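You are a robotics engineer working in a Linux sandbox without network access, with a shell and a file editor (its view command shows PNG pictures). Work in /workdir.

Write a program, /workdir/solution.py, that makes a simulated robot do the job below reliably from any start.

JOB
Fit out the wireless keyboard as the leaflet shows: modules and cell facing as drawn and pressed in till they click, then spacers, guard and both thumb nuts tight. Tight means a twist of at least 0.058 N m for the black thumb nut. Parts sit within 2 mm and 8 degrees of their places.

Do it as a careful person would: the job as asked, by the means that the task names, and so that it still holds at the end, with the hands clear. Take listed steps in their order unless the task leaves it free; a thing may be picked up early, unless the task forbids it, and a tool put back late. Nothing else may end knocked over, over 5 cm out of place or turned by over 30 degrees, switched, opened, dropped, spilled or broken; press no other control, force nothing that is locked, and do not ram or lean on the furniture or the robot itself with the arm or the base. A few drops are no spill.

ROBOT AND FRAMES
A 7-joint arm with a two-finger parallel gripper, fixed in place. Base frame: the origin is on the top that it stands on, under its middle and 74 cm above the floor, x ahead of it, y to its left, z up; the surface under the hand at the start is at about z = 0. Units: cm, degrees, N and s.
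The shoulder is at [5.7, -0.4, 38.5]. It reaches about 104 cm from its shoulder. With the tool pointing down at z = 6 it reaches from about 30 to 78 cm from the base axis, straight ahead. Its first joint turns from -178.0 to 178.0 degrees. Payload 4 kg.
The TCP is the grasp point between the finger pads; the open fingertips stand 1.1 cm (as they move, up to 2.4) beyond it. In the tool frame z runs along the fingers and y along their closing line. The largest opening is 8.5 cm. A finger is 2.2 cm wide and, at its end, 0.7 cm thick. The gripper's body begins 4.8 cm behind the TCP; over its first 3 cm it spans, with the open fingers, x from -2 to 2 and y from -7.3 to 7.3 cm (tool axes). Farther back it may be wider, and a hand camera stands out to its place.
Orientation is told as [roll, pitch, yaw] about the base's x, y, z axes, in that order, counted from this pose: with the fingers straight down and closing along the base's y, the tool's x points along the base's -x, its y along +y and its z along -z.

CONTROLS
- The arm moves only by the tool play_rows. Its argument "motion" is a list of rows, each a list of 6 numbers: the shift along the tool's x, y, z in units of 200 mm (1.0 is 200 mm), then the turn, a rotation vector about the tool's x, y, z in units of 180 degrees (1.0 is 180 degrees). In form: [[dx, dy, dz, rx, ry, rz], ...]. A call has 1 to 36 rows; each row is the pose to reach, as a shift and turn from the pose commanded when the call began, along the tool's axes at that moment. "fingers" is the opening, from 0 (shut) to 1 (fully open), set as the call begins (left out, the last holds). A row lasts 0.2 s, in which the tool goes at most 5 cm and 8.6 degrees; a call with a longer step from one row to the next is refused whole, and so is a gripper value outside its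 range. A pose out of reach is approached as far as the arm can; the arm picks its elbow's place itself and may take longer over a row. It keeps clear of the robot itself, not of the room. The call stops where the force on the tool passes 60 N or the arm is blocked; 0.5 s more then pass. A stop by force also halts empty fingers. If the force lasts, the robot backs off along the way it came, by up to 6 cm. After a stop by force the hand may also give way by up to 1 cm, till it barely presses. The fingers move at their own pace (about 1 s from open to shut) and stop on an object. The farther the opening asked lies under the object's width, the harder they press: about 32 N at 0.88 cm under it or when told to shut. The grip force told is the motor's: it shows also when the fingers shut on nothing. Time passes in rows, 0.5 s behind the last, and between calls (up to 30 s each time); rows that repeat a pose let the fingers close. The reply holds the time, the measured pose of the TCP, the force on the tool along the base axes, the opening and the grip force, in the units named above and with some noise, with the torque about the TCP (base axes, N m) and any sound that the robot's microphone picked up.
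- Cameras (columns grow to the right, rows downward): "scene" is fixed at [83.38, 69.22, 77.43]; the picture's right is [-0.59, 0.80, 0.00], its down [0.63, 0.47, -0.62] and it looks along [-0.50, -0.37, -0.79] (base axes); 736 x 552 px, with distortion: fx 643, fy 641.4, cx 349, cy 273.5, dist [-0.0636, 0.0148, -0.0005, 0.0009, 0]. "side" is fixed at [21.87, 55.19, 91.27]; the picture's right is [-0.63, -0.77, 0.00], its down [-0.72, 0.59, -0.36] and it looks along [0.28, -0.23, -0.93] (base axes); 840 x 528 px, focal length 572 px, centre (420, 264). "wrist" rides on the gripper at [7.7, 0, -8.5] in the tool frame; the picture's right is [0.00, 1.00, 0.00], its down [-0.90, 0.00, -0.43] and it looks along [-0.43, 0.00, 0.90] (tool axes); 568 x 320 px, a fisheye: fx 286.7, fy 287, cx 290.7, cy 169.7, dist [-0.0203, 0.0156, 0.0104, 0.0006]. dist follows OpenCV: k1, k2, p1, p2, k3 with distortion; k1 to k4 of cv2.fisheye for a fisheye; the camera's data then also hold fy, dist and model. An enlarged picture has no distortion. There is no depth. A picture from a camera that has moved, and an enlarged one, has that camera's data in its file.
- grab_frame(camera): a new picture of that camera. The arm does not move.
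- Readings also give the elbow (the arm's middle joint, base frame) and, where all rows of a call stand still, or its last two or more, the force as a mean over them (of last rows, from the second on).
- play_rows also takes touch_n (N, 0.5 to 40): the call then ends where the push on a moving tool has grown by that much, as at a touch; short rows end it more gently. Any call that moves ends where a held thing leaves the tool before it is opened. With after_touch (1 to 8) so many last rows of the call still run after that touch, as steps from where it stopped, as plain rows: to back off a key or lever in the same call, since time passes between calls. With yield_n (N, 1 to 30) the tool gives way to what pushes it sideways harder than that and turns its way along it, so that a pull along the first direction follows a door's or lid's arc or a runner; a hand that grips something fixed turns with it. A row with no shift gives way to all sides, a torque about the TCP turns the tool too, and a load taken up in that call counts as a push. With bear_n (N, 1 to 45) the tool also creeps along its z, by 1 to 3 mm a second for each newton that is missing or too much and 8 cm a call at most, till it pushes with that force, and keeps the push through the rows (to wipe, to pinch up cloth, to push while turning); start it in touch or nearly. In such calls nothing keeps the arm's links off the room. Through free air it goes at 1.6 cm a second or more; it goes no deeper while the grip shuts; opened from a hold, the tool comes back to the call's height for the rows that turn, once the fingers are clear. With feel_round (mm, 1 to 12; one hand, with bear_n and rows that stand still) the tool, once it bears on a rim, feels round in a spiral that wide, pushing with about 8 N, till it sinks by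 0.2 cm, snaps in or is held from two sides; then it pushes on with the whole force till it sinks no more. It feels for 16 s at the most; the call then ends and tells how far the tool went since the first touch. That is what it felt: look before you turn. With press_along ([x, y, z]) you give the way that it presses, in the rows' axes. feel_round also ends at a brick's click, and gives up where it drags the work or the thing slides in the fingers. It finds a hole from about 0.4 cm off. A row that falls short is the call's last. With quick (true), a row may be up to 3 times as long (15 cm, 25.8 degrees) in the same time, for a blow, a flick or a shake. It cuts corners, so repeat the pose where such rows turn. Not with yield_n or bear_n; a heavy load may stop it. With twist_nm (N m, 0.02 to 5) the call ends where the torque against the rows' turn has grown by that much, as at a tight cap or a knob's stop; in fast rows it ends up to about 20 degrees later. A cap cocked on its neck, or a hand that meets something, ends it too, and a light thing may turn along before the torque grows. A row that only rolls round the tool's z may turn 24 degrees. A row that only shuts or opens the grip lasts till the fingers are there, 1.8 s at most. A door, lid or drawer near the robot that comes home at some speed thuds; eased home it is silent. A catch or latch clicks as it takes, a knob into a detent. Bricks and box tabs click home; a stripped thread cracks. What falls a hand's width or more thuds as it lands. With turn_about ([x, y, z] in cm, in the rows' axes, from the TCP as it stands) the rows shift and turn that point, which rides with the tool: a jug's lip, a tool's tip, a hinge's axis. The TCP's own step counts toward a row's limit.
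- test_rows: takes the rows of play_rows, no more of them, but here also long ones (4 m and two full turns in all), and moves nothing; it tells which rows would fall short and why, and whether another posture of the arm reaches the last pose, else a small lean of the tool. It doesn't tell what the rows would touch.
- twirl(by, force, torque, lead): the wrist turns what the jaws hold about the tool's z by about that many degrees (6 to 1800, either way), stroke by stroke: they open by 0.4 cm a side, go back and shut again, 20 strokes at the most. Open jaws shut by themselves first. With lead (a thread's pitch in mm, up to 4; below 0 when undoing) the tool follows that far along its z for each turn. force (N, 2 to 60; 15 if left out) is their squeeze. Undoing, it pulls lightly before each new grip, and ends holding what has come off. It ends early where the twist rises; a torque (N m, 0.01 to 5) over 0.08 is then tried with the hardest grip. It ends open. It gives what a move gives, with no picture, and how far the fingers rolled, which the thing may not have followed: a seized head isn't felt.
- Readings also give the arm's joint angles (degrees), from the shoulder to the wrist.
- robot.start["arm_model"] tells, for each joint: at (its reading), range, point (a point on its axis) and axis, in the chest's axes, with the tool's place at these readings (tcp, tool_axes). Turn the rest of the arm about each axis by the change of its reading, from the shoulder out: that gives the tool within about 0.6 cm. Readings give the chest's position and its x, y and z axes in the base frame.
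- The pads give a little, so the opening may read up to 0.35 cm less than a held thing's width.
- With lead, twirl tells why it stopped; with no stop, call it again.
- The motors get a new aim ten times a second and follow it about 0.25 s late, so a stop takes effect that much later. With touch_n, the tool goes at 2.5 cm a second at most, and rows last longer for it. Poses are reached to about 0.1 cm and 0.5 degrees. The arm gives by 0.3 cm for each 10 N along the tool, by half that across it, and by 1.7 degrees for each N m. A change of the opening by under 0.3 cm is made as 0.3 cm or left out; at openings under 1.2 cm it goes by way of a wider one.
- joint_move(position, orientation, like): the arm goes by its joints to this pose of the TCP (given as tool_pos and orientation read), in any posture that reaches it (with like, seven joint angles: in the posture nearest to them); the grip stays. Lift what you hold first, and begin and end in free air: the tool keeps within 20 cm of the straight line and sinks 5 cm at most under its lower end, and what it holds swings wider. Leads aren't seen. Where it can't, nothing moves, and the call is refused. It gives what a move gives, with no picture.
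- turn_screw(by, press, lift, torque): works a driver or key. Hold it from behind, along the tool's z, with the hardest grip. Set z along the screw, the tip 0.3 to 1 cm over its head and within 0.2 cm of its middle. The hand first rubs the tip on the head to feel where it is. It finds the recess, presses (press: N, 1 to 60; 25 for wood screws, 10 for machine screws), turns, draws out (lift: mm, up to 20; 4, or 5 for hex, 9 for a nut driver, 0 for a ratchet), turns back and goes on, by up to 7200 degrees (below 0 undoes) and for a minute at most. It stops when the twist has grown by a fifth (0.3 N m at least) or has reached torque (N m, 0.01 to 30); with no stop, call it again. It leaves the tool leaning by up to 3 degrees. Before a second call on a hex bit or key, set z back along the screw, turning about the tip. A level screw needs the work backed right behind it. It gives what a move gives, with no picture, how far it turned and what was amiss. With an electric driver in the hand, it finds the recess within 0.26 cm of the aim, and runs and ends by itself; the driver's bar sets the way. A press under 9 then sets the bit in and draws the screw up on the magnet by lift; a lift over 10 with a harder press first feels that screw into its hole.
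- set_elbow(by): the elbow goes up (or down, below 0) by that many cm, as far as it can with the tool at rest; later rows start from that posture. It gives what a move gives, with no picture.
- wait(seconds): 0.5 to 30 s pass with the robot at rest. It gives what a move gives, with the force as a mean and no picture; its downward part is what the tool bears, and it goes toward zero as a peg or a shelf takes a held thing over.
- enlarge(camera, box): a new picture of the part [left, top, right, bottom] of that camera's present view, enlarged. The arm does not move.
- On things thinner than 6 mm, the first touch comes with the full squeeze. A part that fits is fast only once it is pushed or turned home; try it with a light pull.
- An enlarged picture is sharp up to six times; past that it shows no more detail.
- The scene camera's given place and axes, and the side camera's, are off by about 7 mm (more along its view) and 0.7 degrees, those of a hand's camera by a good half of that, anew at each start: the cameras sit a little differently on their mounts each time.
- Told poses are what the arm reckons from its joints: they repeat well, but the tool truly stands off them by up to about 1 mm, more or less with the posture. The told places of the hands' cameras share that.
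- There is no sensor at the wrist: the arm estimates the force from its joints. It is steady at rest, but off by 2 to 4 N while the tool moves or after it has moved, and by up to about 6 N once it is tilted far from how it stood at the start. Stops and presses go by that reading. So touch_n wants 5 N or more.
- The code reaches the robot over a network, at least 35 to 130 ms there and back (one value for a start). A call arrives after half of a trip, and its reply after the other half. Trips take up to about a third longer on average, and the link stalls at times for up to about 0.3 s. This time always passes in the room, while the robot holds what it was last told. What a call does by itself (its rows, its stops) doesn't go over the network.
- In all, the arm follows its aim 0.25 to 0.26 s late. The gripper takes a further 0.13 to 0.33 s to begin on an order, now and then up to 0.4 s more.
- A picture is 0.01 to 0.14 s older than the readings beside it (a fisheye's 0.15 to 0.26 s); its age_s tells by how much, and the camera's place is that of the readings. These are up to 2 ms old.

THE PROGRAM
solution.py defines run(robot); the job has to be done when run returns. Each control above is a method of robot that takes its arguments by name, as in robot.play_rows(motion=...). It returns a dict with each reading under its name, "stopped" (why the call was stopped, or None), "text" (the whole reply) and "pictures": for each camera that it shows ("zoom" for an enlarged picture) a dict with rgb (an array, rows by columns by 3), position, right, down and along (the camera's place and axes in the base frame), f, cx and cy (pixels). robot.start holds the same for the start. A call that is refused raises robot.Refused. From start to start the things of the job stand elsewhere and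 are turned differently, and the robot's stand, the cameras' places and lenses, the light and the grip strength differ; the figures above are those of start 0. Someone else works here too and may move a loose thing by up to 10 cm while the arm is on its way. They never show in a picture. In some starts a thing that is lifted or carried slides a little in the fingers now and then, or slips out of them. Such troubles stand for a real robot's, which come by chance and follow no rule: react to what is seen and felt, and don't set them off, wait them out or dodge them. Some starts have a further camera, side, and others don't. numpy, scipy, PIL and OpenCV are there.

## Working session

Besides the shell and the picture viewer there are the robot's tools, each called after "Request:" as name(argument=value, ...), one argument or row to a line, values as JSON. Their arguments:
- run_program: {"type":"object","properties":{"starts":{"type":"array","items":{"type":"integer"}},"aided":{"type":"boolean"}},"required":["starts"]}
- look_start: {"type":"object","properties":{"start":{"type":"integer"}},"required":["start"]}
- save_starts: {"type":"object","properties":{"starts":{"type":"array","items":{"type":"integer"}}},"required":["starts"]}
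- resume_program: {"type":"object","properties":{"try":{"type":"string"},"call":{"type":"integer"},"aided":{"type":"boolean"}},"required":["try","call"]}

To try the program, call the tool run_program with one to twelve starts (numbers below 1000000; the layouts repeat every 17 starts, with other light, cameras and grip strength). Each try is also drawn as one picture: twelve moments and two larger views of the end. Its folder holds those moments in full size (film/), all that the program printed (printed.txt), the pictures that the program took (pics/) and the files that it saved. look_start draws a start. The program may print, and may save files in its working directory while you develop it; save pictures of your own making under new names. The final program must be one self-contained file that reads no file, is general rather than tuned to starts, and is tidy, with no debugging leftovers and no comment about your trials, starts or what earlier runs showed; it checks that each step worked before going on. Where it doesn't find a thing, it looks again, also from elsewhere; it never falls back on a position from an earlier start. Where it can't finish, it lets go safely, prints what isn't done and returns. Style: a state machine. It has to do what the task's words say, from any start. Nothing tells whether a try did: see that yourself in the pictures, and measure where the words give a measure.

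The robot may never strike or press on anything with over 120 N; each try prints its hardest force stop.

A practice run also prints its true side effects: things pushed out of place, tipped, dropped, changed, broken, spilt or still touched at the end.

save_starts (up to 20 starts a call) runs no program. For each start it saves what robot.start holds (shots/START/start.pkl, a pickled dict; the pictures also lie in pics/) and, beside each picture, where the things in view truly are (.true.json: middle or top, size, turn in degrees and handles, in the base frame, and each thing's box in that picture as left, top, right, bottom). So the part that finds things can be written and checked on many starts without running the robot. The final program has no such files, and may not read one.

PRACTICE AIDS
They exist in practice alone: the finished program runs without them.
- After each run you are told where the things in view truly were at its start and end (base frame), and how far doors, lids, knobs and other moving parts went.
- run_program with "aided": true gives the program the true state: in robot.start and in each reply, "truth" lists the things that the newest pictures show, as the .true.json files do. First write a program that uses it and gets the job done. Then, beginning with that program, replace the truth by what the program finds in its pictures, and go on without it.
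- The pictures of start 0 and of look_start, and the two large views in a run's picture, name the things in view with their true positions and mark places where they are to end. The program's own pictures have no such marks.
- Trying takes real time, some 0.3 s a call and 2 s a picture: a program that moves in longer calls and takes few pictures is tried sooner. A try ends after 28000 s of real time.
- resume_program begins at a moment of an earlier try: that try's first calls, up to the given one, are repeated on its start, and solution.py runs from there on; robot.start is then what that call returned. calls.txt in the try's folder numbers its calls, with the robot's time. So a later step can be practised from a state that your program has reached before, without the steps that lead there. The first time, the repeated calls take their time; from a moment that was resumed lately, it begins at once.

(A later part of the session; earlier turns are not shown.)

Request:
run_program(
  starts=[0,2,3,4,5,7],
  aided=true,
)

```text
start 0: the program ran to its end; ended at 154 s after 92 calls; force stops 0; side effects: none; picture: runs/009_start0/film.png
truly, at the start (base frame, cm): clear guard plate middle [45.0, 24.7, 1.9], turned 180.0 degrees; brass spacer middle [31.9, 31.4, 2.0], turned -162.0 degrees; brass spacer middle [31.8, 38.6, 2.0], turned -14.0 degrees; blue controller module middle [65.9, 43.3, 1.6], turned 28.0 degrees; red radio module middle [61.1, 24.4, 1.6], turned -95.0 degrees; purple display module middle [66.6, 18.6, 0.6], turned 94.0 degrees; green cell middle [58.6, 32.2, 1.7], turned -168.0 degrees; black thumb nut middle [21.4, 44.3, 1.7], turned -78.0 degrees; black thumb nut middle [32.2, 35.1, 1.7], turned 78.0 degrees;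 leaflet middle [45.2, 6.6, 13.3], turned -176.0 degrees; green kit board middle [45.0, 33.2, 1.0], turned 180.0 degrees
truly, at the end (base frame, cm): clear guard plate middle [45.0, 24.7, 1.9], turned 180.0 degrees; brass spacer middle [31.9, 31.4, 2.0], turned -162.0 degrees; brass spacer middle [31.8, 38.6, 2.0], turned -14.0 degrees; blue controller module middle [65.9, 43.3, 1.6], turned 28.0 degrees; red radio module middle [61.1, 24.4, 1.6], turned -95.0 degrees; purple display module middle [66.6, 18.6, 0.6], turned 94.0 degrees; green cell middle [58.6, 32.2, 1.7], turned -168.0 degrees; black thumb nut middle [21.4, 44.3, 1.7], turned -78.0 degrees; black thumb nut middle [32.2, 35.1, 1.7], turned 78.0 degrees; green kit board middle [45.0, 33.2, 1.0], turned 180.0 degrees; wireless keyboard middle [45.0, 37.4, 3.0], turned 180.0 degrees; leaflet middle [45.2, 6.6, 13.3], turned -176.0 degrees
NEW wireless keyboard [45.0, 37.4, 3.0]
calib 0.5 0.91 [44.55 34.12  1.1 ] [41.  38.2 -1.8 88.2  1.5 53.4 44.6]
calib 0.58 0.66 [44.65 34.32  0.61] [52.1 61.5  0.4 61.  12.9 76.1 30.9]
calib 0.6 0.91 [45.6  33.98  1.04] [ 42.7  45.9   0.9  91.9  -0.7  42.3 -13.4]
calib 0.54 0.92 [46.18 33.64  0.68] [ 33.5  59.8   1.   64.  -12.6  73.1 -29.4]
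calib 0.53 0.92 [46.02 33.18  1.1 ] [ 42.4  46.3  -0.3  90.9   0.5  42.9 -75.3]
calib 0.48 0.34 [45.68 32.74  0.61] [  41.9   46.9   -0.8   89.6    0.8   43.5 -135.2]
calib 0.63 0.53 [44.33 33.1   0.7 ] [ 40.6  46.6  -0.8  90.1   0.5  43.2 106.5]
calib 0.6 0.61 [44.72 32.39  0.84] [ 41.   47.1  -1.   89.    0.8  44.  166. ]
mount [ 0.386  0.279  1.184 -0.02   0.267  0.059  0.58  -0.934  0.065  0.08 ] 16.1 3.18
kit [45.13  33.187  0.065] -179.87078713648918
NEW green plug [103.5, 36.6, 0.5]
NEW green cable [108.5, 46.2, 0.3]
NEW second keyboard half [108.7, 25.2, 2.1]

start 2: the program ran to its end; ended at 139 s after 88 calls; force stops 0; side effects: none; picture: runs/009_start2/film.png
truly, at the start (base frame, cm): clear guard plate middle [49.3, 14.4, 1.9], turned 45.0 degrees; brass spacer middle [56.1, 28.6, 0.5], turned 21.0 degrees; brass spacer middle [80.4, 17.6, 2.0], turned 76.0 degrees; blue controller module middle [38.3, -6.3, 1.6], turned 161.0 degrees; red radio module middle [52.7, -13.8, 0.6], turned 138.0 degrees; purple display module middle [44.6, -6.9, 1.6], turned 55.0 degrees; green cell middle [45.8, -0.8, 1.7], turned -146.0 degrees; black thumb nut middle [67.2, 31.1, 1.7], turned -34.0 degrees; black thumb nut middle [69.8, 25.0, 1.7], turned -58.0 degrees; leaflet middle [37.0, 27.3, 13.3], turned 43.0 degrees; green kit board middle [55.3, 8.4, 1.0], turned 45.0 degrees; wireless keyboard middle [58.3, 5.4, 3.0], turned 45.0 degrees
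truly, at the end (base frame, cm): clear guard plate middle [49.3, 14.4, 1.9], turned 45.0 degrees; brass spacer middle [56.1, 28.6, 0.5], turned 21.0 degrees; brass spacer middle [80.4, 17.6, 2.0], turned 76.0 degrees; blue controller module middle [38.3, -6.3, 1.6], turned 161.0 degrees; red radio module middle [52.7, -13.8, 0.6], turned 138.0 degrees; purple display module middle [44.6, -6.9, 1.6], turned 55.0 degrees; green cell middle [45.8, -0.8, 1.7], turned -146.0 degrees; black thumb nut middle [67.2, 31.1, 1.7], turned -34.0 degrees; black thumb nut middle [69.8, 25.0, 1.7], turned -58.0 degrees; wireless keyboard middle [58.3, 5.4, 3.0], turned 45.0 degrees; green kit board middle [55.3, 8.4, 1.0], turned 45.0 degrees; leaflet middle [37.0, 27.3, 13.3], turned 43.0 degrees
calib 0.6 0.96 [55.63  8.54 -0.19] [  7.7  38.5   0.4  87.5  -0.2  54.2 -53.3]
calib 0.62 0.95 [55.51  8.63 -0.12] [ -2.9  58.1  -0.3  69.2 -15.4  69.7 -35.5]
calib 0.66 0.94 [55.19  8.71 -0.11] [ 8.9 44.7  0.  94.7  0.  40.7  5.2]
calib 0.65 0.92 [55.05  8.53 -0.13] [ 7.5 45.  -1.4 93.9  1.6 40.9 64.1]
calib 0.64 0.96 [55.01  8.17 -0.15] [  7.2  45.6  -2.   92.4   2.2  41.9 123.6]
calib 0.71 0.89 [55.34  8.09 -0.13] [ -3.3  48.3 -20.8  91.   22.1  45.  167. ]
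calib 0.73 0.96 [55.52  8.17 -0.17] [ -1.7  39.9   0.9 115.4 -55.7  18.2 -81.3]
calib 0.7 0.92 [55.56  8.19 -0.13] [  10.9   45.4    1.9   92.8   -1.9   41.6 -114.4]
mount [ 0.322  0.002 -0.129 -0.255 -0.018  0.136 -0.342 -0.15   0.012 -0.125] 2.9 0.85
kit [55.287  8.389  0.012] 45.00572382670771
NEW green plug [16.3, -35.4, 0.5]
NEW second keyboard half [4.6, -31.0, 2.1]
NEW green cable [19.6, -45.7, 0.3]
NEW green plug [9.2, -42.5, 0.5]

start 3: the program ran to its end; ended at 153 s after 87 calls; force stops 0; side effects: none; picture: runs/009_start3/film.png
truly, at the start (base frame, cm): clear guard plate middle [45.0, 24.7, 1.9], turned 180.0 degrees; brass spacer middle [30.2, 43.6, 2.0], turned -84.0 degrees; brass spacer middle [32.7, 30.2, 2.0], turned 75.0 degrees; blue controller module middle [66.5, 43.7, 1.6], turned 13.0 degrees; red radio module middle [66.5, 26.6, 1.6], turned 127.0 degrees; purple display module middle [67.1, 34.2, 1.6], turned -102.0 degrees; green cell middle [60.1, 42.8, 1.7], turned -130.0 degrees; black thumb nut middle [24.4, 33.9, 1.7], turned -14.0 degrees; black thumb nut middle [20.9, 33.6, 1.7], turned 41.0 degrees; leaflet middle [51.7, 7.6, 13.3], turned -176.0 degrees
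truly, at the end (base frame, cm): clear guard plate middle [45.0, 24.7, 1.9], turned 180.0 degrees; brass spacer middle [30.2, 43.6, 2.0], turned -84.0 degrees; brass spacer middle [32.7, 30.2, 2.0], turned 75.0 degrees; blue controller module middle [66.5, 43.7, 1.6], turned 13.0 degrees; red radio module middle [66.5, 26.6, 1.6], turned 127.0 degrees; purple display module middle [67.1, 34.2, 1.6], turned -102.0 degrees; green cell middle [60.1, 42.8, 1.7], turned -130.0 degrees; black thumb nut middle [24.4, 33.9, 1.7], turned -14.0 degrees; black thumb nut middle [20.9, 33.6, 1.7], turned 41.0 degrees; wireless keyboard middle [45.0, 37.4, 3.0], turned 180.0 degrees; green kit board middle [45.0, 33.2, 1.0], turned 180.0 degrees; leaflet middle [51.7, 7.6, 13.3], turned -176.0 degrees
NEW wireless keyboard [45.0, 37.4, 3.0]
NEW green kit board [45.0, 33.2, 1.0]
calib 0.59 0.89 [44.51 33.39 -0.12] [42.1 38.5 -0.7 87.4  0.7 54.1 46.9]
calib 0.59 0.94 [44.58 33.24 -0.19] [51.6 60.3 -0.5 63.8 14.2 74.2 31.8]
calib 0.69 0.89 [44.83 33.61 -0.12] [ 41.8  45.2   0.4  93.3  -0.3  41.3 -11.4]
calib 0.71 0.91 [44.97 33.64 -0.2 ] [ 33.1  59.8   0.4  64.1 -11.5  73.6 -27.8]
calib 0.69 0.88 [45.25 33.48 -0.14] [ 42.3  45.8   0.5  92.   -0.7  42.2 -71.4]
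calib 0.63 0.93 [45.34 33.13 -0.11] [  42.9   46.3    1.7   90.8   -1.9   42.8 -130.1]
calib 0.64 0.9 [44.66 32.92 -0.17] [ 40.6  46.1  -0.1  91.4   0.1  42.4 109.2]
calib 0.65 0.87 [45.05 32.84 -0.13] [ 38.8  46.7  -3.6  90.1   3.5  43.2 166. ]
mount [ 0.361  0.103 -0.093 -0.14   0.048  0.306  0.436 -0.175  0.011 -0.18 ] 3.7 0.74
kit [44.947 33.218  0.011] 179.79939426017094
NEW green plug [103.5, 36.6, 0.5]
NEW green cable [108.5, 46.2, 0.3]
NEW second keyboard half [108.7, 25.2, 2.1]
NEW green plug [113.5, 36.6, 0.5]

start 4: the program ran to its end; ended at 149 s after 91 calls; force stops 0; side effects: none; picture: runs/009_start4/film.png
truly, at the start (base frame, cm): clear guard plate middle [49.3, 14.4, 1.9], turned 45.0 degrees; brass spacer middle [74.2, 18.0, 2.0], turned 69.0 degrees; brass spacer middle [67.3, 16.0, 2.0], turned -175.0 degrees; blue controller module middle [32.9, 1.1, 1.6], turned -7.0 degrees; red radio module middle [45.7, -13.9, 1.6], turned 49.0 degrees; purple display module middle [40.4, -19.8, 0.6], turned -98.0 degrees; green cell middle [46.6, -5.4, 1.7], turned -64.0 degrees; black thumb nut middle [75.5, 23.1, 1.7], turned -21.0 degrees; black thumb nut middle [71.1, 25.0, 1.7], turned 65.0 degrees; leaflet middle [45.5, 33.9, 13.3], turned 39.0 degrees
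truly, at the end (base frame, cm): clear guard plate middle [49.3, 14.4, 1.9], turned 45.0 degrees; brass spacer middle [74.2, 18.0, 2.0], turned 69.0 degrees; brass spacer middle [67.3, 16.0, 2.0], turned -175.0 degrees; blue controller module middle [32.9, 1.1, 1.6], turned -7.0 degrees; red radio module middle [45.7, -13.9, 1.6], turned 49.0 degrees; purple display module middle [40.4, -19.8, 0.6], turned -98.0 degrees; green cell middle [46.6, -5.4, 1.7], turned -64.0 degrees; black thumb nut middle [75.5, 23.1, 1.7], turned -21.0 degrees; black thumb nut middle [71.1, 25.0, 1.7], turned 65.0 degrees; leaflet middle [45.5, 33.9, 13.3], turned 39.0 degrees; green kit board middle [55.3, 8.4, 1.0], turned 45.0 degrees; wireless keyboard middle [58.3, 5.4, 3.0], turned 45.0 degrees
NEW wireless keyboard [58.3, 5.4, 3.0]
NEW green kit board [55.3, 8.4, 1.0]
calib 0.59 0.89 [55.45  7.77  0.04] [  7.6  37.9   0.2  88.7  -0.4  53.4 -53. ]
calib 0.6 0.9 [55.31  7.85 -0.22] [ -3.6  58.1  -0.1  69.2 -15.4  70.1 -35. ]
calib 0.68 0.86 [55.81  8.19  0.03] [ 8.  44.4 -0.4 95.4  0.8 40.2  5.1]
calib 0.66 0.85 [55.67  8.71 -0.  ] [ 6.2 44.9 -1.9 94.5  2.  40.6 64.6]
calib 0.63 0.93 [55.19  8.85 -0.01] [  6.   45.5  -2.6  93.    2.8  41.5 124.1]
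calib 0.73 0.9 [54.77  8.5   0.05] [ -4.5  48.1 -21.4  91.9  23.   44.4 166.8]
calib 0.72 0.89 [54.82  8.25 -0.15] [ -2.   39.9   1.8 115.5 -56.   19.  -79.9]
calib 0.71 0.89 [54.88  7.99  0.03] [  10.1   45.3    2.1   93.3   -2.4   41.4 -112.8]
mount [-0.186  0.342  0.182 -0.183 -0.217 -0.08  -0.162  0.573  0.019 -0.035] 3.1 0.76
kit [55.288  8.346  0.019] 45.16953126958491
NEW green plug [16.3, -35.4, 0.5]
NEW second keyboard half [4.6, -31.0, 2.1]
NEW green cable [19.6, -45.7, 0.3]
NEW green plug [9.2, -42.5, 0.5]
NEW blue plug [6.2, -46.0, 0.4]

start 5: the program ran to its end; ended at 151 s after 88 calls; force stops 0; side effects: none; picture: runs/009_start5/film.png
truly, at the start (base frame, cm): clear guard plate middle [49.3, 14.4, 1.9], turned 45.0 degrees; brass spacer middle [61.7, 32.0, 1.1], turned 171.0 degrees; brass spacer middle [73.5, 13.0, 2.0], turned 27.0 degrees; blue controller module middle [41.3, -2.4, 1.6], turned -127.0 degrees; red radio module middle [39.1, 2.8, 1.6], turned -81.0 degrees; purple display module middle [30.8, 1.6, 1.0], turned -92.0 degrees; green cell middle [45.8, -6.9, 1.7], turned 45.0 degrees; black thumb nut middle [68.2, 22.6, 1.7], turned 153.0 degrees; black thumb nut middle [68.9, 12.7, 1.7], turned -41.0 degrees; wireless keyboard middle [58.3, 5.4, 3.0], turned 45.0 degrees; green kit board middle [55.3, 8.4, 1.0], turned 45.0 degrees
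truly, at the end (base frame, cm): clear guard plate middle [49.3, 14.4, 1.9], turned 45.0 degrees; brass spacer middle [61.7, 32.0, 1.1], turned 171.0 degrees; brass spacer middle [73.5, 13.0, 2.0], turned 27.0 degrees; blue controller module middle [41.3, -2.4, 1.6], turned -127.0 degrees; red radio module middle [39.1, 2.8, 1.6], turned -81.0 degrees; purple display module middle [30.8, 1.6, 1.0], turned -92.0 degrees; green cell middle [45.8, -6.9, 1.7], turned 45.0 degrees; black thumb nut middle [68.2, 22.6, 1.7], turned 153.0 degrees; black thumb nut middle [68.9, 12.7, 1.7], turned -41.0 degrees; wireless keyboard middle [58.3, 5.4, 3.0], turned 45.0 degrees; green kit board middle [55.3, 8.4, 1.0], turned 45.0 degrees; leaflet middle [43.5, 32.6, 13.3], turned 42.0 degrees
NEW leaflet [43.5, 32.6, 13.3]
calib 0.62 0.95 [55.25  8.24  0.02] [  8.2  39.    1.3  86.5  -0.9  54.6 -52.7]
calib 0.59 0.96 [55.19  8.16 -0.03] [ -3.4  57.7  -0.4  70.3 -15.6  69.1 -35.2]
calib 0.67 0.94 [55.38  8.24 -0.12] [ 8.5 44.4 -0.1 95.4  0.  40.3  5.3]
calib 0.7 0.92 [55.45  8.45 -0.03] [ 7.  44.9 -1.7 94.5  2.  40.6 64.1]
calib 0.66 0.96 [55.31  8.61 -0.  ] [  6.9  45.3  -2.   93.5   2.2  41.1 123.8]
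calib 0.74 0.91 [55.17  8.53 -0.02] [ -3.6  47.8 -20.8  92.1  22.4  44.2 166.9]
calib 0.77 0.94 [55.13  8.56 -0.09] [ -1.8  39.7   1.5 116.3 -57.7  18.2 -78.8]
calib 0.7 0.91 [55.07  8.4  -0.04] [  11.    45.1    2.5   93.7   -2.8   41.1 -113. ]
mount [-0.163  0.089 -0.002 -0.004  0.043 -0.454  0.016  0.172  0.013  0.441] 2.6 0.85
kit [55.266  8.412  0.013] 45.015157328622976
NEW green plug [16.3, -35.4, 0.5]
NEW second keyboard half [4.6, -31.0, 2.1]
NEW green cable [19.6, -45.7, 0.3]
NEW green plug [9.2, -42.5, 0.5]

start 7: the program ran to its end; ended at 154 s after 89 calls; force stops 0; side effects: none; picture: runs/009_start7/film.png
truly, at the start (base frame, cm): clear guard plate middle [24.7, 45.0, 1.9], turned 90.0 degrees; brass spacer middle [43.0, 61.8, 2.0], turned -100.0 degrees; brass spacer middle [45.6, 70.0, 1.0], turned -52.0 degrees; blue controller module middle [19.2, 29.9, 0.5], turned 170.0 degrees; red radio module middle [43.2, 25.3, 1.6], turned 80.0 degrees; purple display module middle [26.9, 31.1, 1.6], turned -166.0 degrees; green cell middle [42.0, 29.8, 1.7], turned -86.0 degrees; black thumb nut middle [20.2, 67.9, 0.8], turned -90.0 degrees; black thumb nut middle [23.2, 62.1, 1.7], turned -14.0 degrees; wireless keyboard middle [37.4, 45.0, 3.0], turned 90.0 degrees; green kit board middle [33.2, 45.0, 1.0], turned 90.0 degrees
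truly, at the end (base frame, cm): clear guard plate middle [24.7, 45.0, 1.9], turned 90.0 degrees; brass spacer middle [43.0, 61.8, 2.0], turned -100.0 degrees; brass spacer middle [45.6, 70.0, 1.0], turned -52.0 degrees; blue controller module middle [19.2, 29.9, 0.5], turned 170.0 degrees; red radio module middle [43.2, 25.3, 1.6], turned 80.0 degrees; purple display module middle [26.9, 31.1, 1.6], turned -166.0 degrees; green cell middle [42.0, 29.8, 1.7], turned -86.0 degrees; black thumb nut middle [20.2, 67.9, 0.8], turned -90.0 degrees; black thumb nut middle [23.2, 62.1, 1.7], turned -14.0 degrees; leaflet middle [7.3, 48.2, 13.3], turned 92.0 degrees; green kit board middle [33.2, 45.0, 1.0], turned 90.0 degrees; wireless keyboard middle [37.4, 45.0, 3.0], turned 90.0 degrees
NEW leaflet [7.3, 48.2, 13.3]
calib 0.61 0.89 [33.6  44.98  0.19] [ 56.7  45.    0.5  74.   -0.6  60.9 -58.1]
calib 0.61 0.9 [33.65 44.93 -0.02] [ 45.3  59.7  -0.7  65.3 -16.4  70.8 -40.3]
calib 0.68 0.88 [33.36 45.43  0.19] [57.1 46.7 -1.2 89.8  1.4 43.3 -0.9]
calib 0.67 0.84 [32.89 45.44  0.16] [56.4 47.1 -1.2 88.9  1.5 43.7 59.5]
calib 0.64 0.93 [32.62 45.02  0.16] [ 55.1  47.9  -3.3  87.3   3.4  44.8 118. ]
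calib 0.72 0.9 [32.82 44.58  0.18] [ 46.   50.6 -20.6  85.2  21.5  48.3 163.8]
calib 0.72 0.89 [33.04 44.51 -0.01] [ 48.2  41.    0.  112.3 -49.4  16.7 -93.6]
calib 0.73 0.88 [33.32 44.53  0.18] [  59.2   47.9    1.3   86.8   -1.3   45.4 -119.6]
mount [-0.048  0.331  0.381 -0.071  0.087 -0.096 -0.502  0.013 -0.015  0.204] 3.1 0.69
kit [33.1   44.989 -0.015] 90.13053735022713
NEW green plug [36.5, -13.5, 0.5]
NEW green cable [46.2, -18.5, 0.3]
NEW second keyboard half [25.2, -18.7, 2.1]
NEW green plug [36.5, -23.5, 0.5]
FAIL brass spacer 2 there is no place to look from
FAIL black thumb nut 2 there is no place to look from
```

Request:
run_program(
  starts=[1,6,8,9,11,12,13,14,15,16],
  aided=true,
)

```text
start 1: the program ran to its end; ended at 146 s after 87 calls; force stops 0; side effects: none; picture: runs/010_start1/film.png
truly, at the start (base frame, cm): clear guard plate middle [45.0, 24.7, 1.9], turned 180.0 degrees; brass spacer middle [27.9, 22.9, 2.0], turned 25.0 degrees; brass spacer middle [20.6, 41.6, 2.0], turned 60.0 degrees; blue controller module middle [65.1, 42.6, 1.6], turned -6.0 degrees; red radio module middle [59.3, 23.9, 1.6], turned 10.0 degrees; purple display module middle [70.6, 41.0, 1.6], turned 88.0 degrees; green cell middle [59.4, 36.9, 1.7], turned 11.0 degrees; black thumb nut middle [29.1, 43.0, 1.7], turned 169.0 degrees; black thumb nut middle [21.6, 32.4, 1.7], turned 159.0 degrees; leaflet middle [53.6, 6.2, 13.3], turned -171.0 degrees
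truly, at the end (base frame, cm): clear guard plate middle [45.0, 24.7, 1.9], turned 180.0 degrees; brass spacer middle [27.9, 22.9, 2.0], turned 25.0 degrees; brass spacer middle [20.6, 41.6, 2.0], turned 60.0 degrees; blue controller module middle [65.1, 42.6, 1.6], turned -6.0 degrees; red radio module middle [59.3, 23.9, 1.6], turned 10.0 degrees; purple display module middle [70.6, 41.0, 1.6], turned 88.0 degrees; green cell middle [59.4, 36.9, 1.7], turned 11.0 degrees; black thumb nut middle [29.1, 43.0, 1.7], turned 169.0 degrees; black thumb nut middle [21.6, 32.4, 1.7], turned 159.0 degrees; green kit board middle [45.0, 33.2, 1.0], turned 180.0 degrees; wireless keyboard middle [45.0, 37.4, 3.0], turned 180.0 degrees; leaflet middle [53.6, 6.2, 13.3], turned -171.0 degrees
NEW wireless keyboard [45.0, 37.4, 3.0]
NEW green kit board [45.0, 33.2, 1.0]
calib 0.56 0.94 [45.19 32.4  -0.32] [41.9 39.8 -1.5 84.9  1.3 55.4 44.2]
calib 0.61 0.95 [45.22 32.32 -0.11] [50.1 60.3 -0.6 63.9 14.1 74.2 31.4]
calib 0.63 0.94 [44.46 32.57 -0.3 ] [ 40.   45.2  -0.1  93.6  -0.3  41.3 -11.8]
calib 0.63 0.94 [44.17 32.82 -0.03] [ 31.6  59.4   0.4  65.  -11.8  72.8 -28.2]
calib 0.59 0.78 [44.13 33.22 -0.05] [ 40.9  45.6   0.2  92.5  -0.3  41.9 -72.5]
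calib 0.56 0.95 [44.68 33.88 -0.32] [  41.6   46.2    1.8   91.1   -1.9   42.6 -130.9]
calib 0.62 0.91 [45.75 33.06 -0.34] [ 38.7  46.   -0.9  91.6   1.1  42.4 107.7]
calib 0.58 0.93 [45.43 33.81 -0.34] [ 37.7  46.6  -3.4  90.4   3.5  43.  165.5]
mount [-0.427 -0.373 -0.579  0.351  0.184  0.615 -0.238  0.748 -0.005 -0.451] 11.6 2.25
kit [44.957 33.152 -0.005] 179.83927574332878
FAIL green cell 0 joint_move was refused: it found no way there; nothing moved

start 6: the program ran to its end; ended at 147 s after 88 calls; force stops 0; side effects: none; picture: runs/010_start6/film.png
truly, at the start (base frame, cm): clear guard plate middle [29.7, 40.0, 1.9], turned 90.0 degrees; brass spacer middle [37.4, 58.0, 2.0], turned -144.0 degrees; brass spacer middle [26.0, 64.3, 1.0], turned -140.0 degrees; blue controller module middle [47.6, 18.2, 1.6], turned 38.0 degrees; red radio module middle [34.7, 25.1, 1.6], turned 151.0 degrees; purple display module middle [26.9, 22.1, 1.6], turned 53.0 degrees; green cell middle [42.2, 22.5, 1.7], turned 90.0 degrees; black thumb nut middle [34.2, 53.1, 1.7], turned -143.0 degrees; black thumb nut middle [30.2, 59.7, 1.7], turned 63.0 degrees
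truly, at the end (base frame, cm): clear guard plate middle [29.7, 40.0, 1.9], turned 90.0 degrees; brass spacer middle [37.4, 58.0, 2.0], turned -144.0 degrees; brass spacer middle [26.0, 64.3, 1.0], turned -140.0 degrees; blue controller module middle [47.6, 18.2, 1.6], turned 38.0 degrees; red radio module middle [34.7, 25.1, 1.6], turned 151.0 degrees; purple display module middle [26.9, 22.1, 1.6], turned 53.0 degrees; green cell middle [42.2, 22.5, 1.7], turned 90.0 degrees; black thumb nut middle [34.2, 53.1, 1.7], turned -143.0 degrees; black thumb nut middle [30.2, 59.7, 1.7], turned 63.0 degrees; wireless keyboard middle [42.4, 40.0, 3.0], turned 90.0 degrees; green kit board middle [38.2, 40.0, 1.0], turned 90.0 degrees; leaflet middle [11.5, 42.4, 13.3], turned 86.0 degrees
NEW wireless keyboard [42.4, 40.0, 3.0]
NEW green kit board [38.2, 40.0, 1.0]
NEW leaflet [11.5, 42.4, 13.3]
calib 0.57 0.93 [38.32 39.87  0.57] [ 48.1  38.1  -0.5  88.4   0.4  53.5 -50.6]
calib 0.6 0.94 [38.56 39.91  0.36] [ 38.9  60.   -0.5  64.7 -14.5  72.8 -34.7]
calib 0.66 0.91 [38.31 40.12  0.57] [49.8 45.7 -0.5 92.4  0.5 42.1  7.6]
calib 0.66 0.91 [38.16 40.23  0.54] [48.5 46.1 -2.  91.5  2.4 42.3 66.1]
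calib 0.63 0.94 [37.92 40.09  0.55] [ 49.   46.6  -1.3  90.2   1.4  43.  127.1]
calib 0.73 0.95 [38.03 39.62  0.4 ] [ 39.5  40.9   1.1 112.7 -51.3  20.1 -83. ]
calib 0.72 0.9 [38.16 39.8   0.57] [  51.6   46.6    1.1   90.3   -1.1   43.1 -112.1]
calib 0.71 0.88 [37.97 39.79  0.54] [  62.8   48.    20.8   90.   -21.4   46.  -155.4]
mount [-0.027  0.15   0.649  0.523 -0.165  0.097 -0.173  0.123 -0.033 -0.141] 3.3 0.88
kit [38.149 39.993 -0.033] 89.76274528030795
NEW green plug [41.5, -18.5, 0.5]
NEW green cable [51.2, -23.5, 0.3]
NEW second keyboard half [30.2, -23.7, 2.1]
NEW green plug [41.5, -28.5, 0.5]
NEW blue plug [41.9, -33.2, 0.4]

start 8: the program ran to its end; ended at 146 s after 86 calls; force stops 0; side effects: none; picture: runs/010_start8/film.png
truly, at the start (base frame, cm): clear guard plate middle [49.3, 14.4, 1.9], turned 45.0 degrees; brass spacer middle [75.7, 14.8, 2.0], turned -135.0 degrees; brass spacer middle [64.1, 27.8, 2.0], turned -148.0 degrees; blue controller module middle [45.6, -11.6, 1.6], turned 62.0 degrees; red radio module middle [37.3, 6.1, 1.6], turned 57.0 degrees; purple display module middle [32.7, -11.1, 0.6], turned -136.0 degrees; green cell middle [44.8, -1.8, 1.7], turned -56.0 degrees; black thumb nut middle [78.7, 17.5, 1.7], turned -159.0 degrees; black thumb nut middle [69.2, 20.0, 1.7], turned -40.0 degrees; wireless keyboard middle [58.3, 5.4, 3.0], turned 45.0 degrees; green kit board middle [55.3, 8.4, 1.0], turned 45.0 degrees; leaflet middle [36.5, 27.6, 13.3], turned 43.0 degrees
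truly, at the end (base frame, cm): clear guard plate middle [49.3, 14.4, 1.9], turned 45.0 degrees; brass spacer middle [75.7, 14.8, 2.0], turned -135.0 degrees; brass spacer middle [64.1, 27.8, 2.0], turned -148.0 degrees; blue controller module middle [45.6, -11.6, 1.6], turned 62.0 degrees; red radio module middle [37.3, 6.1, 1.6], turned 57.0 degrees; purple display module middle [32.7, -11.1, 0.6], turned -136.0 degrees; green cell middle [44.8, -1.8, 1.7], turned -56.0 degrees; black thumb nut middle [78.7, 17.5, 1.7], turned -159.0 degrees; black thumb nut middle [69.2, 20.0, 1.7], turned -40.0 degrees; wireless keyboard middle [58.3, 5.4, 3.0], turned 45.0 degrees; green kit board middle [55.3, 8.4, 1.0], turned 45.0 degrees; leaflet middle [36.5, 27.6, 13.3], turned 43.0 degrees
calib 0.62 0.91 [55.44  7.95  0.28] [  6.4  38.4   0.   87.5  -0.2  54.2 -49.9]
calib 0.61 0.94 [55.4   7.91  0.05] [ -3.   58.3   0.1  68.7 -15.1  70.5 -33.6]
calib 0.67 0.9 [55.69  8.28  0.33] [ 7.6 44.5 -1.1 95.2  0.9 40.3  7.1]
calib 0.67 0.9 [55.56  8.71  0.3 ] [ 6.9 44.9 -1.4 94.4  1.6 40.6 66.9]
calib 0.62 0.94 [55.15  8.78  0.3 ] [  5.8  45.6  -3.2  92.9   3.4  41.5 125.2]
calib 0.73 0.91 [54.85  8.22  0.14] [ -2.   40.    2.1 114.9 -54.7  20.1 -79.3]
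calib 0.72 0.91 [55.    8.07  0.34] [  10.2   45.2    1.9   93.5   -2.3   41.1 -111.2]
calib 0.71 0.91 [54.83  8.49  0.31] [  21.2   46.8   20.9   92.9  -21.7   44.5 -154.7]
mount [-0.173  0.11   0.391 -0.276 -0.063 -0.115 -0.17   0.436  0.029  0.066] 2.9 0.74
kit [55.269  8.385  0.029] 45.13059846721309
NEW green plug [16.3, -35.4, 0.5]
NEW green cable [19.6, -45.7, 0.3]
NEW second keyboard half [4.6, -31.0, 2.1]
NEW green plug [9.2, -42.5, 0.5]
FAIL black thumb nut 2 there is no place to look from

start 9: the program ran to its end; ended at 152 s after 91 calls; force stops 0; side effects: none; picture: runs/010_start9/film.png
truly, at the start (base frame, cm): clear guard plate middle [45.0, 24.7, 1.9], turned 180.0 degrees; brass spacer middle [21.2, 28.2, 2.0], turned 138.0 degrees; brass spacer middle [32.4, 34.0, 2.0], turned -135.0 degrees; blue controller module middle [63.7, 22.0, 1.6], turned 62.0 degrees; red radio module middle [68.7, 30.3, 1.7], turned -44.0 degrees; purple display module middle [68.6, 47.4, 0.6], turned 89.0 degrees; green cell middle [60.8, 36.3, 1.7], turned 123.0 degrees; black thumb nut middle [24.0, 22.5, 1.7], turned 122.0 degrees; black thumb nut middle [29.0, 38.0, 1.7], turned 105.0 degrees; leaflet middle [52.8, 6.6, 13.3], turned -180.0 degrees; green kit board middle [45.0, 33.2, 1.0], turned 180.0 degrees; wireless keyboard middle [45.0, 37.4, 3.0], turned 180.0 degrees
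truly, at the end (base frame, cm): clear guard plate middle [45.0, 24.7, 1.9], turned 180.0 degrees; brass spacer middle [21.2, 28.2, 2.0], turned 138.0 degrees; brass spacer middle [32.4, 34.0, 2.0], turned -135.0 degrees; blue controller module middle [63.7, 22.0, 1.6], turned 62.0 degrees; red radio module middle [68.7, 30.3, 1.7], turned -44.0 degrees; purple display module middle [68.6, 47.4, 0.6], turned 89.0 degrees; green cell middle [60.8, 36.3, 1.7], turned 123.0 degrees; black thumb nut middle [24.0, 22.5, 1.7], turned 122.0 degrees; black thumb nut middle [29.0, 38.0, 1.7], turned 105.0 degrees; wireless keyboard middle [45.0, 37.4, 3.0], turned 180.0 degrees; green kit board middle [45.0, 33.2, 1.0], turned 180.0 degrees; leaflet middle [52.8, 6.6, 13.3], turned -180.0 degrees
calib 0.57 0.95 [44.99 32.88 -0.27] [40.  40.3 -1.6 83.8  1.2 55.9 46.2]
calib 0.59 0.94 [44.94 32.77 -0.2 ] [51.  60.6  0.6 63.  12.8 74.6 31.9]
calib 0.63 0.94 [44.68 33.03 -0.34] [ 40.5  45.3  -0.2  93.4   0.1  41.1 -12.7]
calib 0.68 0.95 [44.54 33.22 -0.23] [ 32.   59.7   0.   64.4 -11.3  73.1 -29. ]
calib 0.65 0.75 [44.64 33.31 -0.08] [ 41.5  45.7   0.2  92.3   0.   41.8 -73.1]
calib 0.61 0.94 [45.05 33.47 -0.3 ] [  42.5   46.3    2.4   90.8   -2.7   42.8 -130.9]
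calib 0.63 0.93 [45.27 32.97 -0.32] [ 39.6  46.1  -0.5  91.5   0.4  42.3 107.5]
calib 0.62 0.9 [45.32 33.29 -0.3 ] [ 37.9  46.7  -4.1  90.4   4.4  43.  164.2]
mount [ 0.09  -0.186 -0.398 -0.022 -0.195  0.29  -0.003  0.283 -0.03  -0.315] 11.7 2.17
kit [44.99  33.163 -0.03 ] 179.86631316295816
NEW green plug [103.5, 36.6, 0.5]
NEW second keyboard half [108.7, 25.2, 2.1]
NEW green cable [108.5, 46.2, 0.3]
NEW green plug [113.5, 36.6, 0.5]

start 11: the program ran to its end; ended at 147 s after 88 calls; force stops 0; side effects: none; picture: runs/010_start11/film.png
truly, at the start (base frame, cm): clear guard plate middle [45.7, 17.9, 1.9], turned 45.0 degrees; brass spacer middle [54.7, 29.7, 2.0], turned -49.0 degrees; brass spacer middle [57.8, 33.2, 2.0], turned -144.0 degrees; blue controller module middle [31.2, -4.6, 1.6], turned 11.0 degrees; red radio module middle [30.4, 5.4, 1.6], turned 77.0 degrees; purple display module middle [51.0, -8.0, 0.6], turned -87.0 degrees; green cell middle [39.5, 1.4, 1.7], turned 79.0 degrees; black thumb nut middle [59.0, 26.7, 1.7], turned 167.0 degrees; black thumb nut middle [60.2, 21.6, 1.7], turned -2.0 degrees; wireless keyboard middle [54.7, 8.9, 3.0], turned 45.0 degrees; green kit board middle [51.8, 11.9, 1.0], turned 45.0 degrees; leaflet middle [37.8, 36.0, 13.3], turned 44.0 degrees
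truly, at the end (base frame, cm): clear guard plate middle [45.7, 17.9, 1.9], turned 45.0 degrees; brass spacer middle [54.7, 29.7, 2.0], turned -49.0 degrees; brass spacer middle [57.8, 33.2, 2.0], turned -144.0 degrees; blue controller module middle [31.2, -4.6, 1.6], turned 11.0 degrees; red radio module middle [30.4, 5.4, 1.6], turned 77.0 degrees; purple display module middle [51.0, -8.0, 0.6], turned -87.0 degrees; green cell middle [39.5, 1.4, 1.7], turned 79.0 degrees; black thumb nut middle [59.0, 26.7, 1.7], turned 167.0 degrees; black thumb nut middle [60.2, 21.6, 1.7], turned -2.0 degrees; wireless keyboard middle [54.7, 8.9, 3.0], turned 45.0 degrees; green kit board middle [51.8, 11.9, 1.0], turned 45.0 degrees; leaflet middle [37.8, 36.0, 13.3], turned 44.0 degrees
calib 0.61 0.87 [51.73 11.59 -0.12] [ 11.5  36.4  -0.6  91.8   0.3  51.9 -58.4]
calib 0.6 0.89 [51.64 11.67 -0.26] [  0.3  53.9   0.4  79.5 -17.9  63.5 -35.5]
calib 0.67 0.87 [51.99 11.74 -0.14] [ 13.1  41.9  -0.2 101.6   0.   36.5   0.8]
calib 0.68 0.84 [51.98 12.02 -0.14] [ 11.8  42.3  -1.3 100.9   1.5  36.7  60.2]
calib 0.66 0.93 [51.74 12.22 -0.17] [ 11.3  42.8  -2.   99.5   2.   37.5 119.4]
calib 0.71 0.9 [51.48 12.1  -0.14] [  0.9  45.2 -19.5  98.2  21.3  40.4 162.5]
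calib 0.73 0.86 [51.49 12.   -0.22] [ 15.   38.3  17.6 123.4  98.1 -24.2 119.3]
calib 0.7 0.88 [51.43 11.79 -0.15] [  15.7   42.7    2.3   99.5   -2.2   37.7 -118. ]
mount [-0.201  0.186 -0.053 -0.131 -0.048 -0.169 -0.006  0.328 -0.007  0.153] 2.5 0.7
kit [51.72  11.92  -0.007] 45.2184999913512
NEW green plug [12.8, -31.9, 0.5]
NEW second keyboard half [1.1, -27.5, 2.1]
NEW green cable [16.1, -42.2, 0.3]
NEW green plug [5.7, -38.9, 0.5]
NEW blue plug [2.6, -42.5, 0.4]

start 12: the program ran to its end; ended at 142 s after 91 calls; force stops 0; side effects: none; picture: runs/010_start12/film.png
truly, at the start (base frame, cm): clear guard plate middle [49.3, 14.4, 1.9], turned 45.0 degrees; brass spacer middle [67.4, 14.5, 2.0], turned 134.0 degrees; brass spacer middle [58.1, 25.2, 2.0], turned 61.0 degrees; blue controller module middle [37.4, 4.2, 1.6], turned -153.0 degrees; red radio module middle [31.7, -11.5, 0.9], turned -141.0 degrees; purple display module middle [45.7, -13.2, 1.6], turned -75.0 degrees; green cell middle [48.9, -4.9, 1.7], turned 28.0 degrees; black thumb nut middle [64.8, 17.0, 1.7], turned 175.0 degrees; black thumb nut middle [81.3, 13.8, 0.7], turned 90.0 degrees; leaflet middle [35.4, 23.3, 13.3], turned 40.0 degrees; green kit board middle [55.3, 8.3, 1.0], turned 45.0 degrees; wireless keyboard middle [58.3, 5.4, 3.0], turned 45.0 degrees
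truly, at the end (base frame, cm): clear guard plate middle [49.3, 14.4, 1.9], turned 45.0 degrees; brass spacer middle [67.0, 19.8, 2.0], turned 145.0 degrees; brass spacer middle [58.1, 25.2, 2.0], turned 61.0 degrees; blue controller module middle [37.4, 4.2, 1.6], turned -153.0 degrees; red radio module middle [31.7, -11.5, 0.9], turned -141.0 degrees; purple display module middle [45.7, -13.2, 1.6], turned -75.0 degrees; green cell middle [48.9, -4.9, 1.7], turned 28.0 degrees; black thumb nut middle [64.8, 17.0, 1.7], turned 175.0 degrees; black thumb nut middle [81.3, 13.8, 0.7], turned 90.0 degrees; wireless keyboard middle [58.3, 5.4, 3.0], turned 45.0 degrees; green kit board middle [55.3, 8.3, 1.0], turned 45.0 degrees; leaflet middle [35.4, 23.3, 13.3], turned 40.0 degrees
calib 0.61 0.94 [55.08  7.94  0.04] [  6.8  38.2   1.6  88.   -1.5  54.  -50.4]
calib 0.61 0.94 [55.12  8.07 -0.06] [ -3.7  57.5  -0.3  70.8 -15.6  69.1 -34.8]
calib 0.67 0.89 [55.53  7.97  0.01] [ 8.5 44.2  0.  96.   0.3 39.9  5.3]
calib 0.66 0.93 [55.72  8.4   0.04] [ 6.7 44.6 -1.5 95.1  1.7 40.3 64.8]
calib 0.64 0.95 [55.45  8.73  0.02] [  5.8  45.2  -3.3  93.9   3.4  40.8 123.4]
calib 0.72 0.92 [55.03  8.72  0.02] [ -4.5  48.  -21.5  92.3  23.   44.5 166.7]
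calib 0.71 0.96 [54.91  8.55 -0.07] [ -2.3  39.6   1.3 116.5 -57.9  18.3 -78.1]
calib 0.7 0.91 [54.82  8.44  0.02] [  10.5   44.9    2.1   94.2   -2.1   40.9 -113.2]
mount [-0.423  0.126  0.083  0.009 -0.03   0.4    0.203  0.426 -0.005 -0.407] 3.7 0.9
kit [55.282  8.364 -0.005] 44.640912648703576
NEW green plug [16.3, -35.4, 0.5]
NEW second keyboard half [4.6, -31.0, 2.1]
NEW green cable [19.6, -45.7, 0.3]
NEW green plug [9.2, -42.5, 0.5]
NEW blue plug [6.2, -46.1, 0.4]
NEW brass spacer [67.0, 19.8, 2.0]

start 13: the program ran to its end; ended at 130 s after 85 calls; force stops 0; side effects: none; picture: runs/010_start13/film.png
truly, at the start (base frame, cm): clear guard plate middle [38.7, 10.8, 1.9], turned 45.0 degrees; brass spacer middle [58.6, 10.1, 2.0], turned 62.0 degrees; brass spacer middle [62.4, 20.7, 2.0], turned 56.0 degrees; blue controller module middle [26.3, 2.1, 1.6], turned -167.0 degrees; red radio module middle [32.6, -10.8, 1.6], turned 75.0 degrees; purple display module middle [35.4, -18.4, 1.6], turned 73.0 degrees; green cell middle [39.0, -11.2, 1.7], turned -13.0 degrees; black thumb nut middle [56.9, 26.8, 1.7], turned -74.0 degrees; black thumb nut middle [55.2, 13.2, 1.7], turned -22.0 degrees; leaflet middle [28.2, 25.7, 13.3], turned 46.0 degrees; green kit board middle [44.7, 4.8, 1.0], turned 45.0 degrees; wireless keyboard middle [47.7, 1.8, 3.0], turned 45.0 degrees
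truly, at the end (base frame, cm): clear guard plate middle [38.7, 10.8, 1.9], turned 45.0 degrees; brass spacer middle [58.6, 10.1, 2.0], turned 62.0 degrees; brass spacer middle [62.4, 20.7, 2.0], turned 56.0 degrees; blue controller module middle [26.3, 2.1, 1.6], turned -167.0 degrees; red radio module middle [32.6, -10.8, 1.6], turned 75.0 degrees; purple display module middle [35.4, -18.4, 1.6], turned 73.0 degrees; green cell middle [39.0, -11.2, 1.7], turned -13.0 degrees; black thumb nut middle [56.9, 26.8, 1.7], turned -74.0 degrees; black thumb nut middle [55.2, 13.2, 1.7], turned -22.0 degrees; wireless keyboard middle [47.7, 1.8, 3.0], turned 45.0 degrees; green kit board middle [44.7, 4.8, 1.0], turned 45.0 degrees; leaflet middle [28.2, 25.7, 13.3], turned 46.0 degrees
calib 0.6 0.95 [44.22  4.41 -0.13] [  4.9  26.6   1.6 110.9  -1.2  42.7 -48.6]
calib 0.61 0.94 [44.25  4.45 -0.12] [ -8.1  47.4   0.5  96.3 -16.8  55.3 -25.7]
calib 0.66 0.89 [44.79  4.31 -0.11] [  5.4  35.4  -0.2 118.9   0.7  25.5   7.9]
calib 0.66 0.93 [45.21  4.67 -0.12] [  4.5  35.7  -0.2 117.8   0.3  26.3  69. ]
calib 0.65 0.95 [45.1   5.18 -0.1 ] [  3.1  36.4  -2.5 116.4   3.3  27.1 125.7]
calib 0.66 0.91 [44.58  5.39 -0.13] [ -8.2  38.7 -20.  115.3  24.8  30.2 164.6]
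calib 0.65 0.95 [44.38  5.32 -0.12] [-12.3  34.5  -1.5 135.4  84.2 -15.6 149.6]
calib 0.65 0.92 [44.17  5.02 -0.14] [   7.9   36.     1.7  116.9   -2.    26.9 -110.7]
mount [-0.393  0.057 -0.104  0.088 -0.373 -0.211  0.463  0.431 -0.019 -0.011] 2.1 0.63
kit [44.687  4.841 -0.019] 45.032700022256336
NEW green plug [5.7, -38.9, 0.5]
NEW second keyboard half [-6.0, -34.6, 2.1]
NEW green cable [9.0, -49.3, 0.3]
FAIL blue controller module 2 there is no place to look from
NEW green plug [-1.4, -46.0, 0.5]
NEW blue plug [-4.4, -49.6, 0.4]

start 14: the program ran to its end; ended at 160 s after 90 calls; force stops 0; side effects: none; picture: runs/010_start14/film.png
truly, at the start (base frame, cm): clear guard plate middle [45.0, 24.7, 1.9], turned 180.0 degrees; brass spacer middle [25.4, 43.3, 2.0], turned -25.0 degrees; brass spacer middle [24.1, 25.0, 2.0], turned -142.0 degrees; blue controller module middle [58.7, 24.9, 1.6], turned -118.0 degrees; red radio module middle [67.8, 44.2, 1.6], turned -46.0 degrees; purple display module middle [65.5, 27.1, 1.6], turned 32.0 degrees; green cell middle [59.2, 40.8, 1.7], turned 109.0 degrees; black thumb nut middle [22.4, 19.0, 0.8], turned -77.0 degrees; black thumb nut middle [29.3, 38.2, 1.7], turned 167.0 degrees; leaflet middle [53.5, 6.8, 13.3], turned 173.0 degrees
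truly, at the end (base frame, cm): clear guard plate middle [45.0, 24.7, 1.9], turned 180.0 degrees; brass spacer middle [25.4, 43.3, 2.0], turned -25.0 degrees; brass spacer middle [24.1, 25.0, 2.0], turned -142.0 degrees; blue controller module middle [58.7, 24.9, 1.6], turned -118.0 degrees; red radio module middle [67.8, 44.2, 1.6], turned -46.0 degrees; purple display module middle [65.5, 27.1, 1.6], turned 32.0 degrees; green cell middle [59.2, 40.8, 1.7], turned 109.0 degrees; black thumb nut middle [22.4, 19.0, 0.8], turned -77.0 degrees; black thumb nut middle [29.3, 38.2, 1.7], turned 167.0 degrees; wireless keyboard middle [45.0, 37.4, 3.0], turned 180.0 degrees; green kit board middle [45.0, 33.2, 1.0], turned 180.0 degrees; leaflet middle [53.5, 6.8, 13.3], turned 173.0 degrees
NEW wireless keyboard [45.0, 37.4, 3.0]
NEW green kit board [45.0, 33.2, 1.0]
calib 0.57 0.94 [44.94 33.48  0.67] [42.5 40.4 -1.3 83.8  1.3 56.  44. ]
calib 0.58 0.94 [44.96 33.71  0.48] [51.5 61.2  0.4 61.9 13.2 75.2 31.2]
calib 0.67 0.92 [45.28 33.43  0.67] [ 41.   45.8  -0.2  92.2   0.1  42.  -13.1]
calib 0.69 0.96 [45.51 33.22  0.51] [ 32.4  60.1   0.1  63.5 -11.8  73.6 -29.3]
calib 0.67 0.89 [45.38 33.14  0.65] [ 41.4  46.1  -0.4  91.3   0.1  42.5 -73.8]
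calib 0.59 0.94 [45.19 32.96  0.63] [  42.8   46.5    2.    90.2   -2.1   43.2 -132. ]
calib 0.66 0.55 [45.06 33.13  0.25] [ 40.1  46.5  -0.8  90.6   1.2  42.8 106.3]
calib 0.64 0.68 [45.17 33.04  0.29] [ 39.6  46.9  -2.4  89.7   2.7  43.3 164.5]
mount [-0.071 -0.093  0.705 -0.013  0.433  0.067  0.181 -0.279 -0.039  0.179] 7.7 2.27
kit [45.121 33.205 -0.039] -179.78773423178706
NEW green plug [103.5, 36.6, 0.5]
FAIL red radio module 2 there is no place to look from

start 15: the program ran to its end; ended at 135 s after 89 calls; force stops 0; side effects: none; picture: runs/010_start15/film.png
truly, at the start (base frame, cm): clear guard plate middle [29.7, 45.0, 1.9], turned 90.0 degrees; brass spacer middle [30.6, 65.5, 2.0], turned -84.0 degrees; brass spacer middle [24.3, 60.5, 0.5], turned 90.0 degrees; blue controller module middle [28.4, 31.3, 1.6], turned 110.0 degrees; red radio module middle [38.6, 24.8, 1.6], turned -117.0 degrees; purple display module middle [33.3, 14.8, 0.7], turned -4.0 degrees; green cell middle [42.8, 30.7, 1.7], turned -178.0 degrees; black thumb nut middle [37.5, 64.5, 1.7], turned -155.0 degrees; black thumb nut middle [41.1, 65.8, 1.7], turned 76.0 degrees; leaflet middle [12.0, 35.2, 13.3], turned 83.0 degrees; wireless keyboard middle [42.4, 45.0, 3.0], turned 90.0 degrees; green kit board middle [38.2, 45.0, 1.0], turned 90.0 degrees
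truly, at the end (base frame, cm): clear guard plate middle [29.7, 45.0, 1.9], turned 90.0 degrees; brass spacer middle [30.6, 65.5, 2.0], turned -84.0 degrees; brass spacer middle [24.3, 60.5, 0.5], turned 90.0 degrees; blue controller module middle [28.4, 31.3, 1.6], turned 110.0 degrees; red radio module middle [38.6, 24.8, 1.6], turned -117.0 degrees; purple display module middle [33.3, 14.8, 0.7], turned -4.0 degrees; green cell middle [42.8, 30.7, 1.7], turned -178.0 degrees; black thumb nut middle [37.5, 64.5, 1.7], turned -155.0 degrees; black thumb nut middle [41.1, 65.8, 1.7], turned 76.0 degrees; wireless keyboard middle [42.4, 45.0, 3.0], turned 90.0 degrees; green kit board middle [38.2, 45.0, 1.0], turned 90.0 degrees
calib 0.59 0.92 [38.21 44.92  0.51] [ 52.9  45.1   0.4  74.   -0.5  61.  -50.6]
calib 0.6 0.93 [38.43 44.83  0.46] [ 43.2  65.3  -0.1  52.2 -14.5  79.7 -36.6]
calib 0.67 0.89 [38.31 44.9   0.55] [53.6 49.4  0.1 83.4 -0.1 47.4  8.5]
calib 0.68 0.92 [38.37 45.03  0.57] [53.3 49.7  0.4 82.7 -0.2 47.6 69.1]
calib 0.64 0.95 [38.24 45.15  0.56] [ 51.6  50.5  -2.8  81.1   2.9  48.3 126.5]
calib 0.75 0.97 [38.06 44.88  0.55] [ 43.4  43.7   0.8 104.5 -41.3  23.9 -93.8]
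calib 0.71 0.91 [38.12 44.96  0.64] [  54.5   50.4    0.7   81.    -1.    48.7 -111.6]
calib 0.71 0.91 [38.06 45.13  0.59] [  64.6   51.7   19.7   80.8  -19.9   51.  -157.2]
mount [-0.248 -0.244  0.504  0.09   0.237  0.177  0.005  0.092 -0.002 -0.045] 2.5 0.91
kit [38.218 45.008 -0.002] 90.021327857731
NEW green plug [41.5, -13.5, 0.5]
NEW second keyboard half [30.2, -18.7, 2.1]
NEW green cable [51.2, -18.5, 0.3]
NEW green plug [41.5, -23.5, 0.5]

start 16: the program ran to its end; ended at 144 s after 87 calls; force stops 0; side effects: none; picture: runs/010_start16/film.png
truly, at the start (base frame, cm): clear guard plate middle [42.2, 21.4, 1.9], turned 45.0 degrees; brass spacer middle [53.8, 31.3, 2.0], turned 65.0 degrees; brass spacer middle [62.5, 27.9, 2.0], turned 46.0 degrees; blue controller module middle [36.8, -2.0, 1.6], turned 94.0 degrees; red radio module middle [41.8, -4.7, 1.6], turned -50.0 degrees; purple display module middle [33.7, -7.8, 1.6], turned 166.0 degrees; green cell middle [45.9, -0.8, 1.7], turned -124.0 degrees; black thumb nut middle [67.7, 24.8, 1.7], turned -55.0 degrees; black thumb nut middle [54.4, 37.5, 1.7], turned -10.0 degrees; leaflet middle [26.3, 29.9, 13.3], turned 45.0 degrees; green kit board middle [48.2, 15.4, 1.0], turned 45.0 degrees; wireless keyboard middle [51.2, 12.5, 3.0], turned 45.0 degrees
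truly, at the end (base frame, cm): clear guard plate middle [42.2, 21.4, 1.9], turned 45.0 degrees; brass spacer middle [53.8, 31.3, 2.0], turned 65.0 degrees; brass spacer middle [62.5, 27.9, 2.0], turned 46.0 degrees; blue controller module middle [36.8, -2.0, 1.6], turned 94.0 degrees; red radio module middle [41.8, -4.7, 1.6], turned -50.0 degrees; purple display module middle [33.7, -7.8, 1.6], turned 166.0 degrees; green cell middle [45.9, -0.8, 1.7], turned -124.0 degrees; black thumb nut middle [67.7, 24.8, 1.7], turned -55.0 degrees; black thumb nut middle [54.4, 37.5, 1.7], turned -10.0 degrees; green kit board middle [48.2, 15.4, 1.0], turned 45.0 degrees; wireless keyboard middle [51.2, 12.5, 3.0], turned 45.0 degrees; leaflet middle [26.3, 29.9, 13.3], turned 45.0 degrees
calib 0.6 0.92 [48.13 15.14 -0.37] [ 15.5  32.7   0.1  98.9  -0.1  48.5 -61.5]
calib 0.6 0.93 [48.08 15.22 -0.41] [  4.1  50.4  -0.1  87.9 -19.6  57.7 -37.1]
calib 0.66 0.92 [48.51 15.22 -0.38] [ 18.1  39.9  -1.2 106.6   1.4  33.5  -6.1]
calib 0.69 0.91 [48.55 15.64 -0.4 ] [ 17.6  40.   -0.8 106.3   1.2  33.7  54.9]
calib 0.66 0.95 [48.3  15.79 -0.4 ] [ 18.3  40.6   0.5 104.7  -0.5  34.5 116.3]
calib 0.69 0.92 [47.98 15.68 -0.4 ] [  5.   43.5 -21.  102.7  23.4  38.4 154.7]
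calib 0.73 0.94 [47.99 15.64 -0.47] [ 21.7  36.5  17.4 129.2  85.  -21.4 126.8]
calib 0.68 0.89 [47.94 15.35 -0.34] [  21.8   40.8    3.1  104.2   -3.3   35.2 -122.9]
mount [-0.119  0.583 -0.184  0.609 -0.347 -0.223  0.113  0.328 -0.041  0.007] 2.6 0.79
kit [48.241 15.467 -0.041] 45.17486294726033
NEW green plug [9.2, -28.3, 0.5]
NEW green cable [12.5, -38.7, 0.3]
NEW second keyboard half [-2.5, -24.0, 2.1]
```

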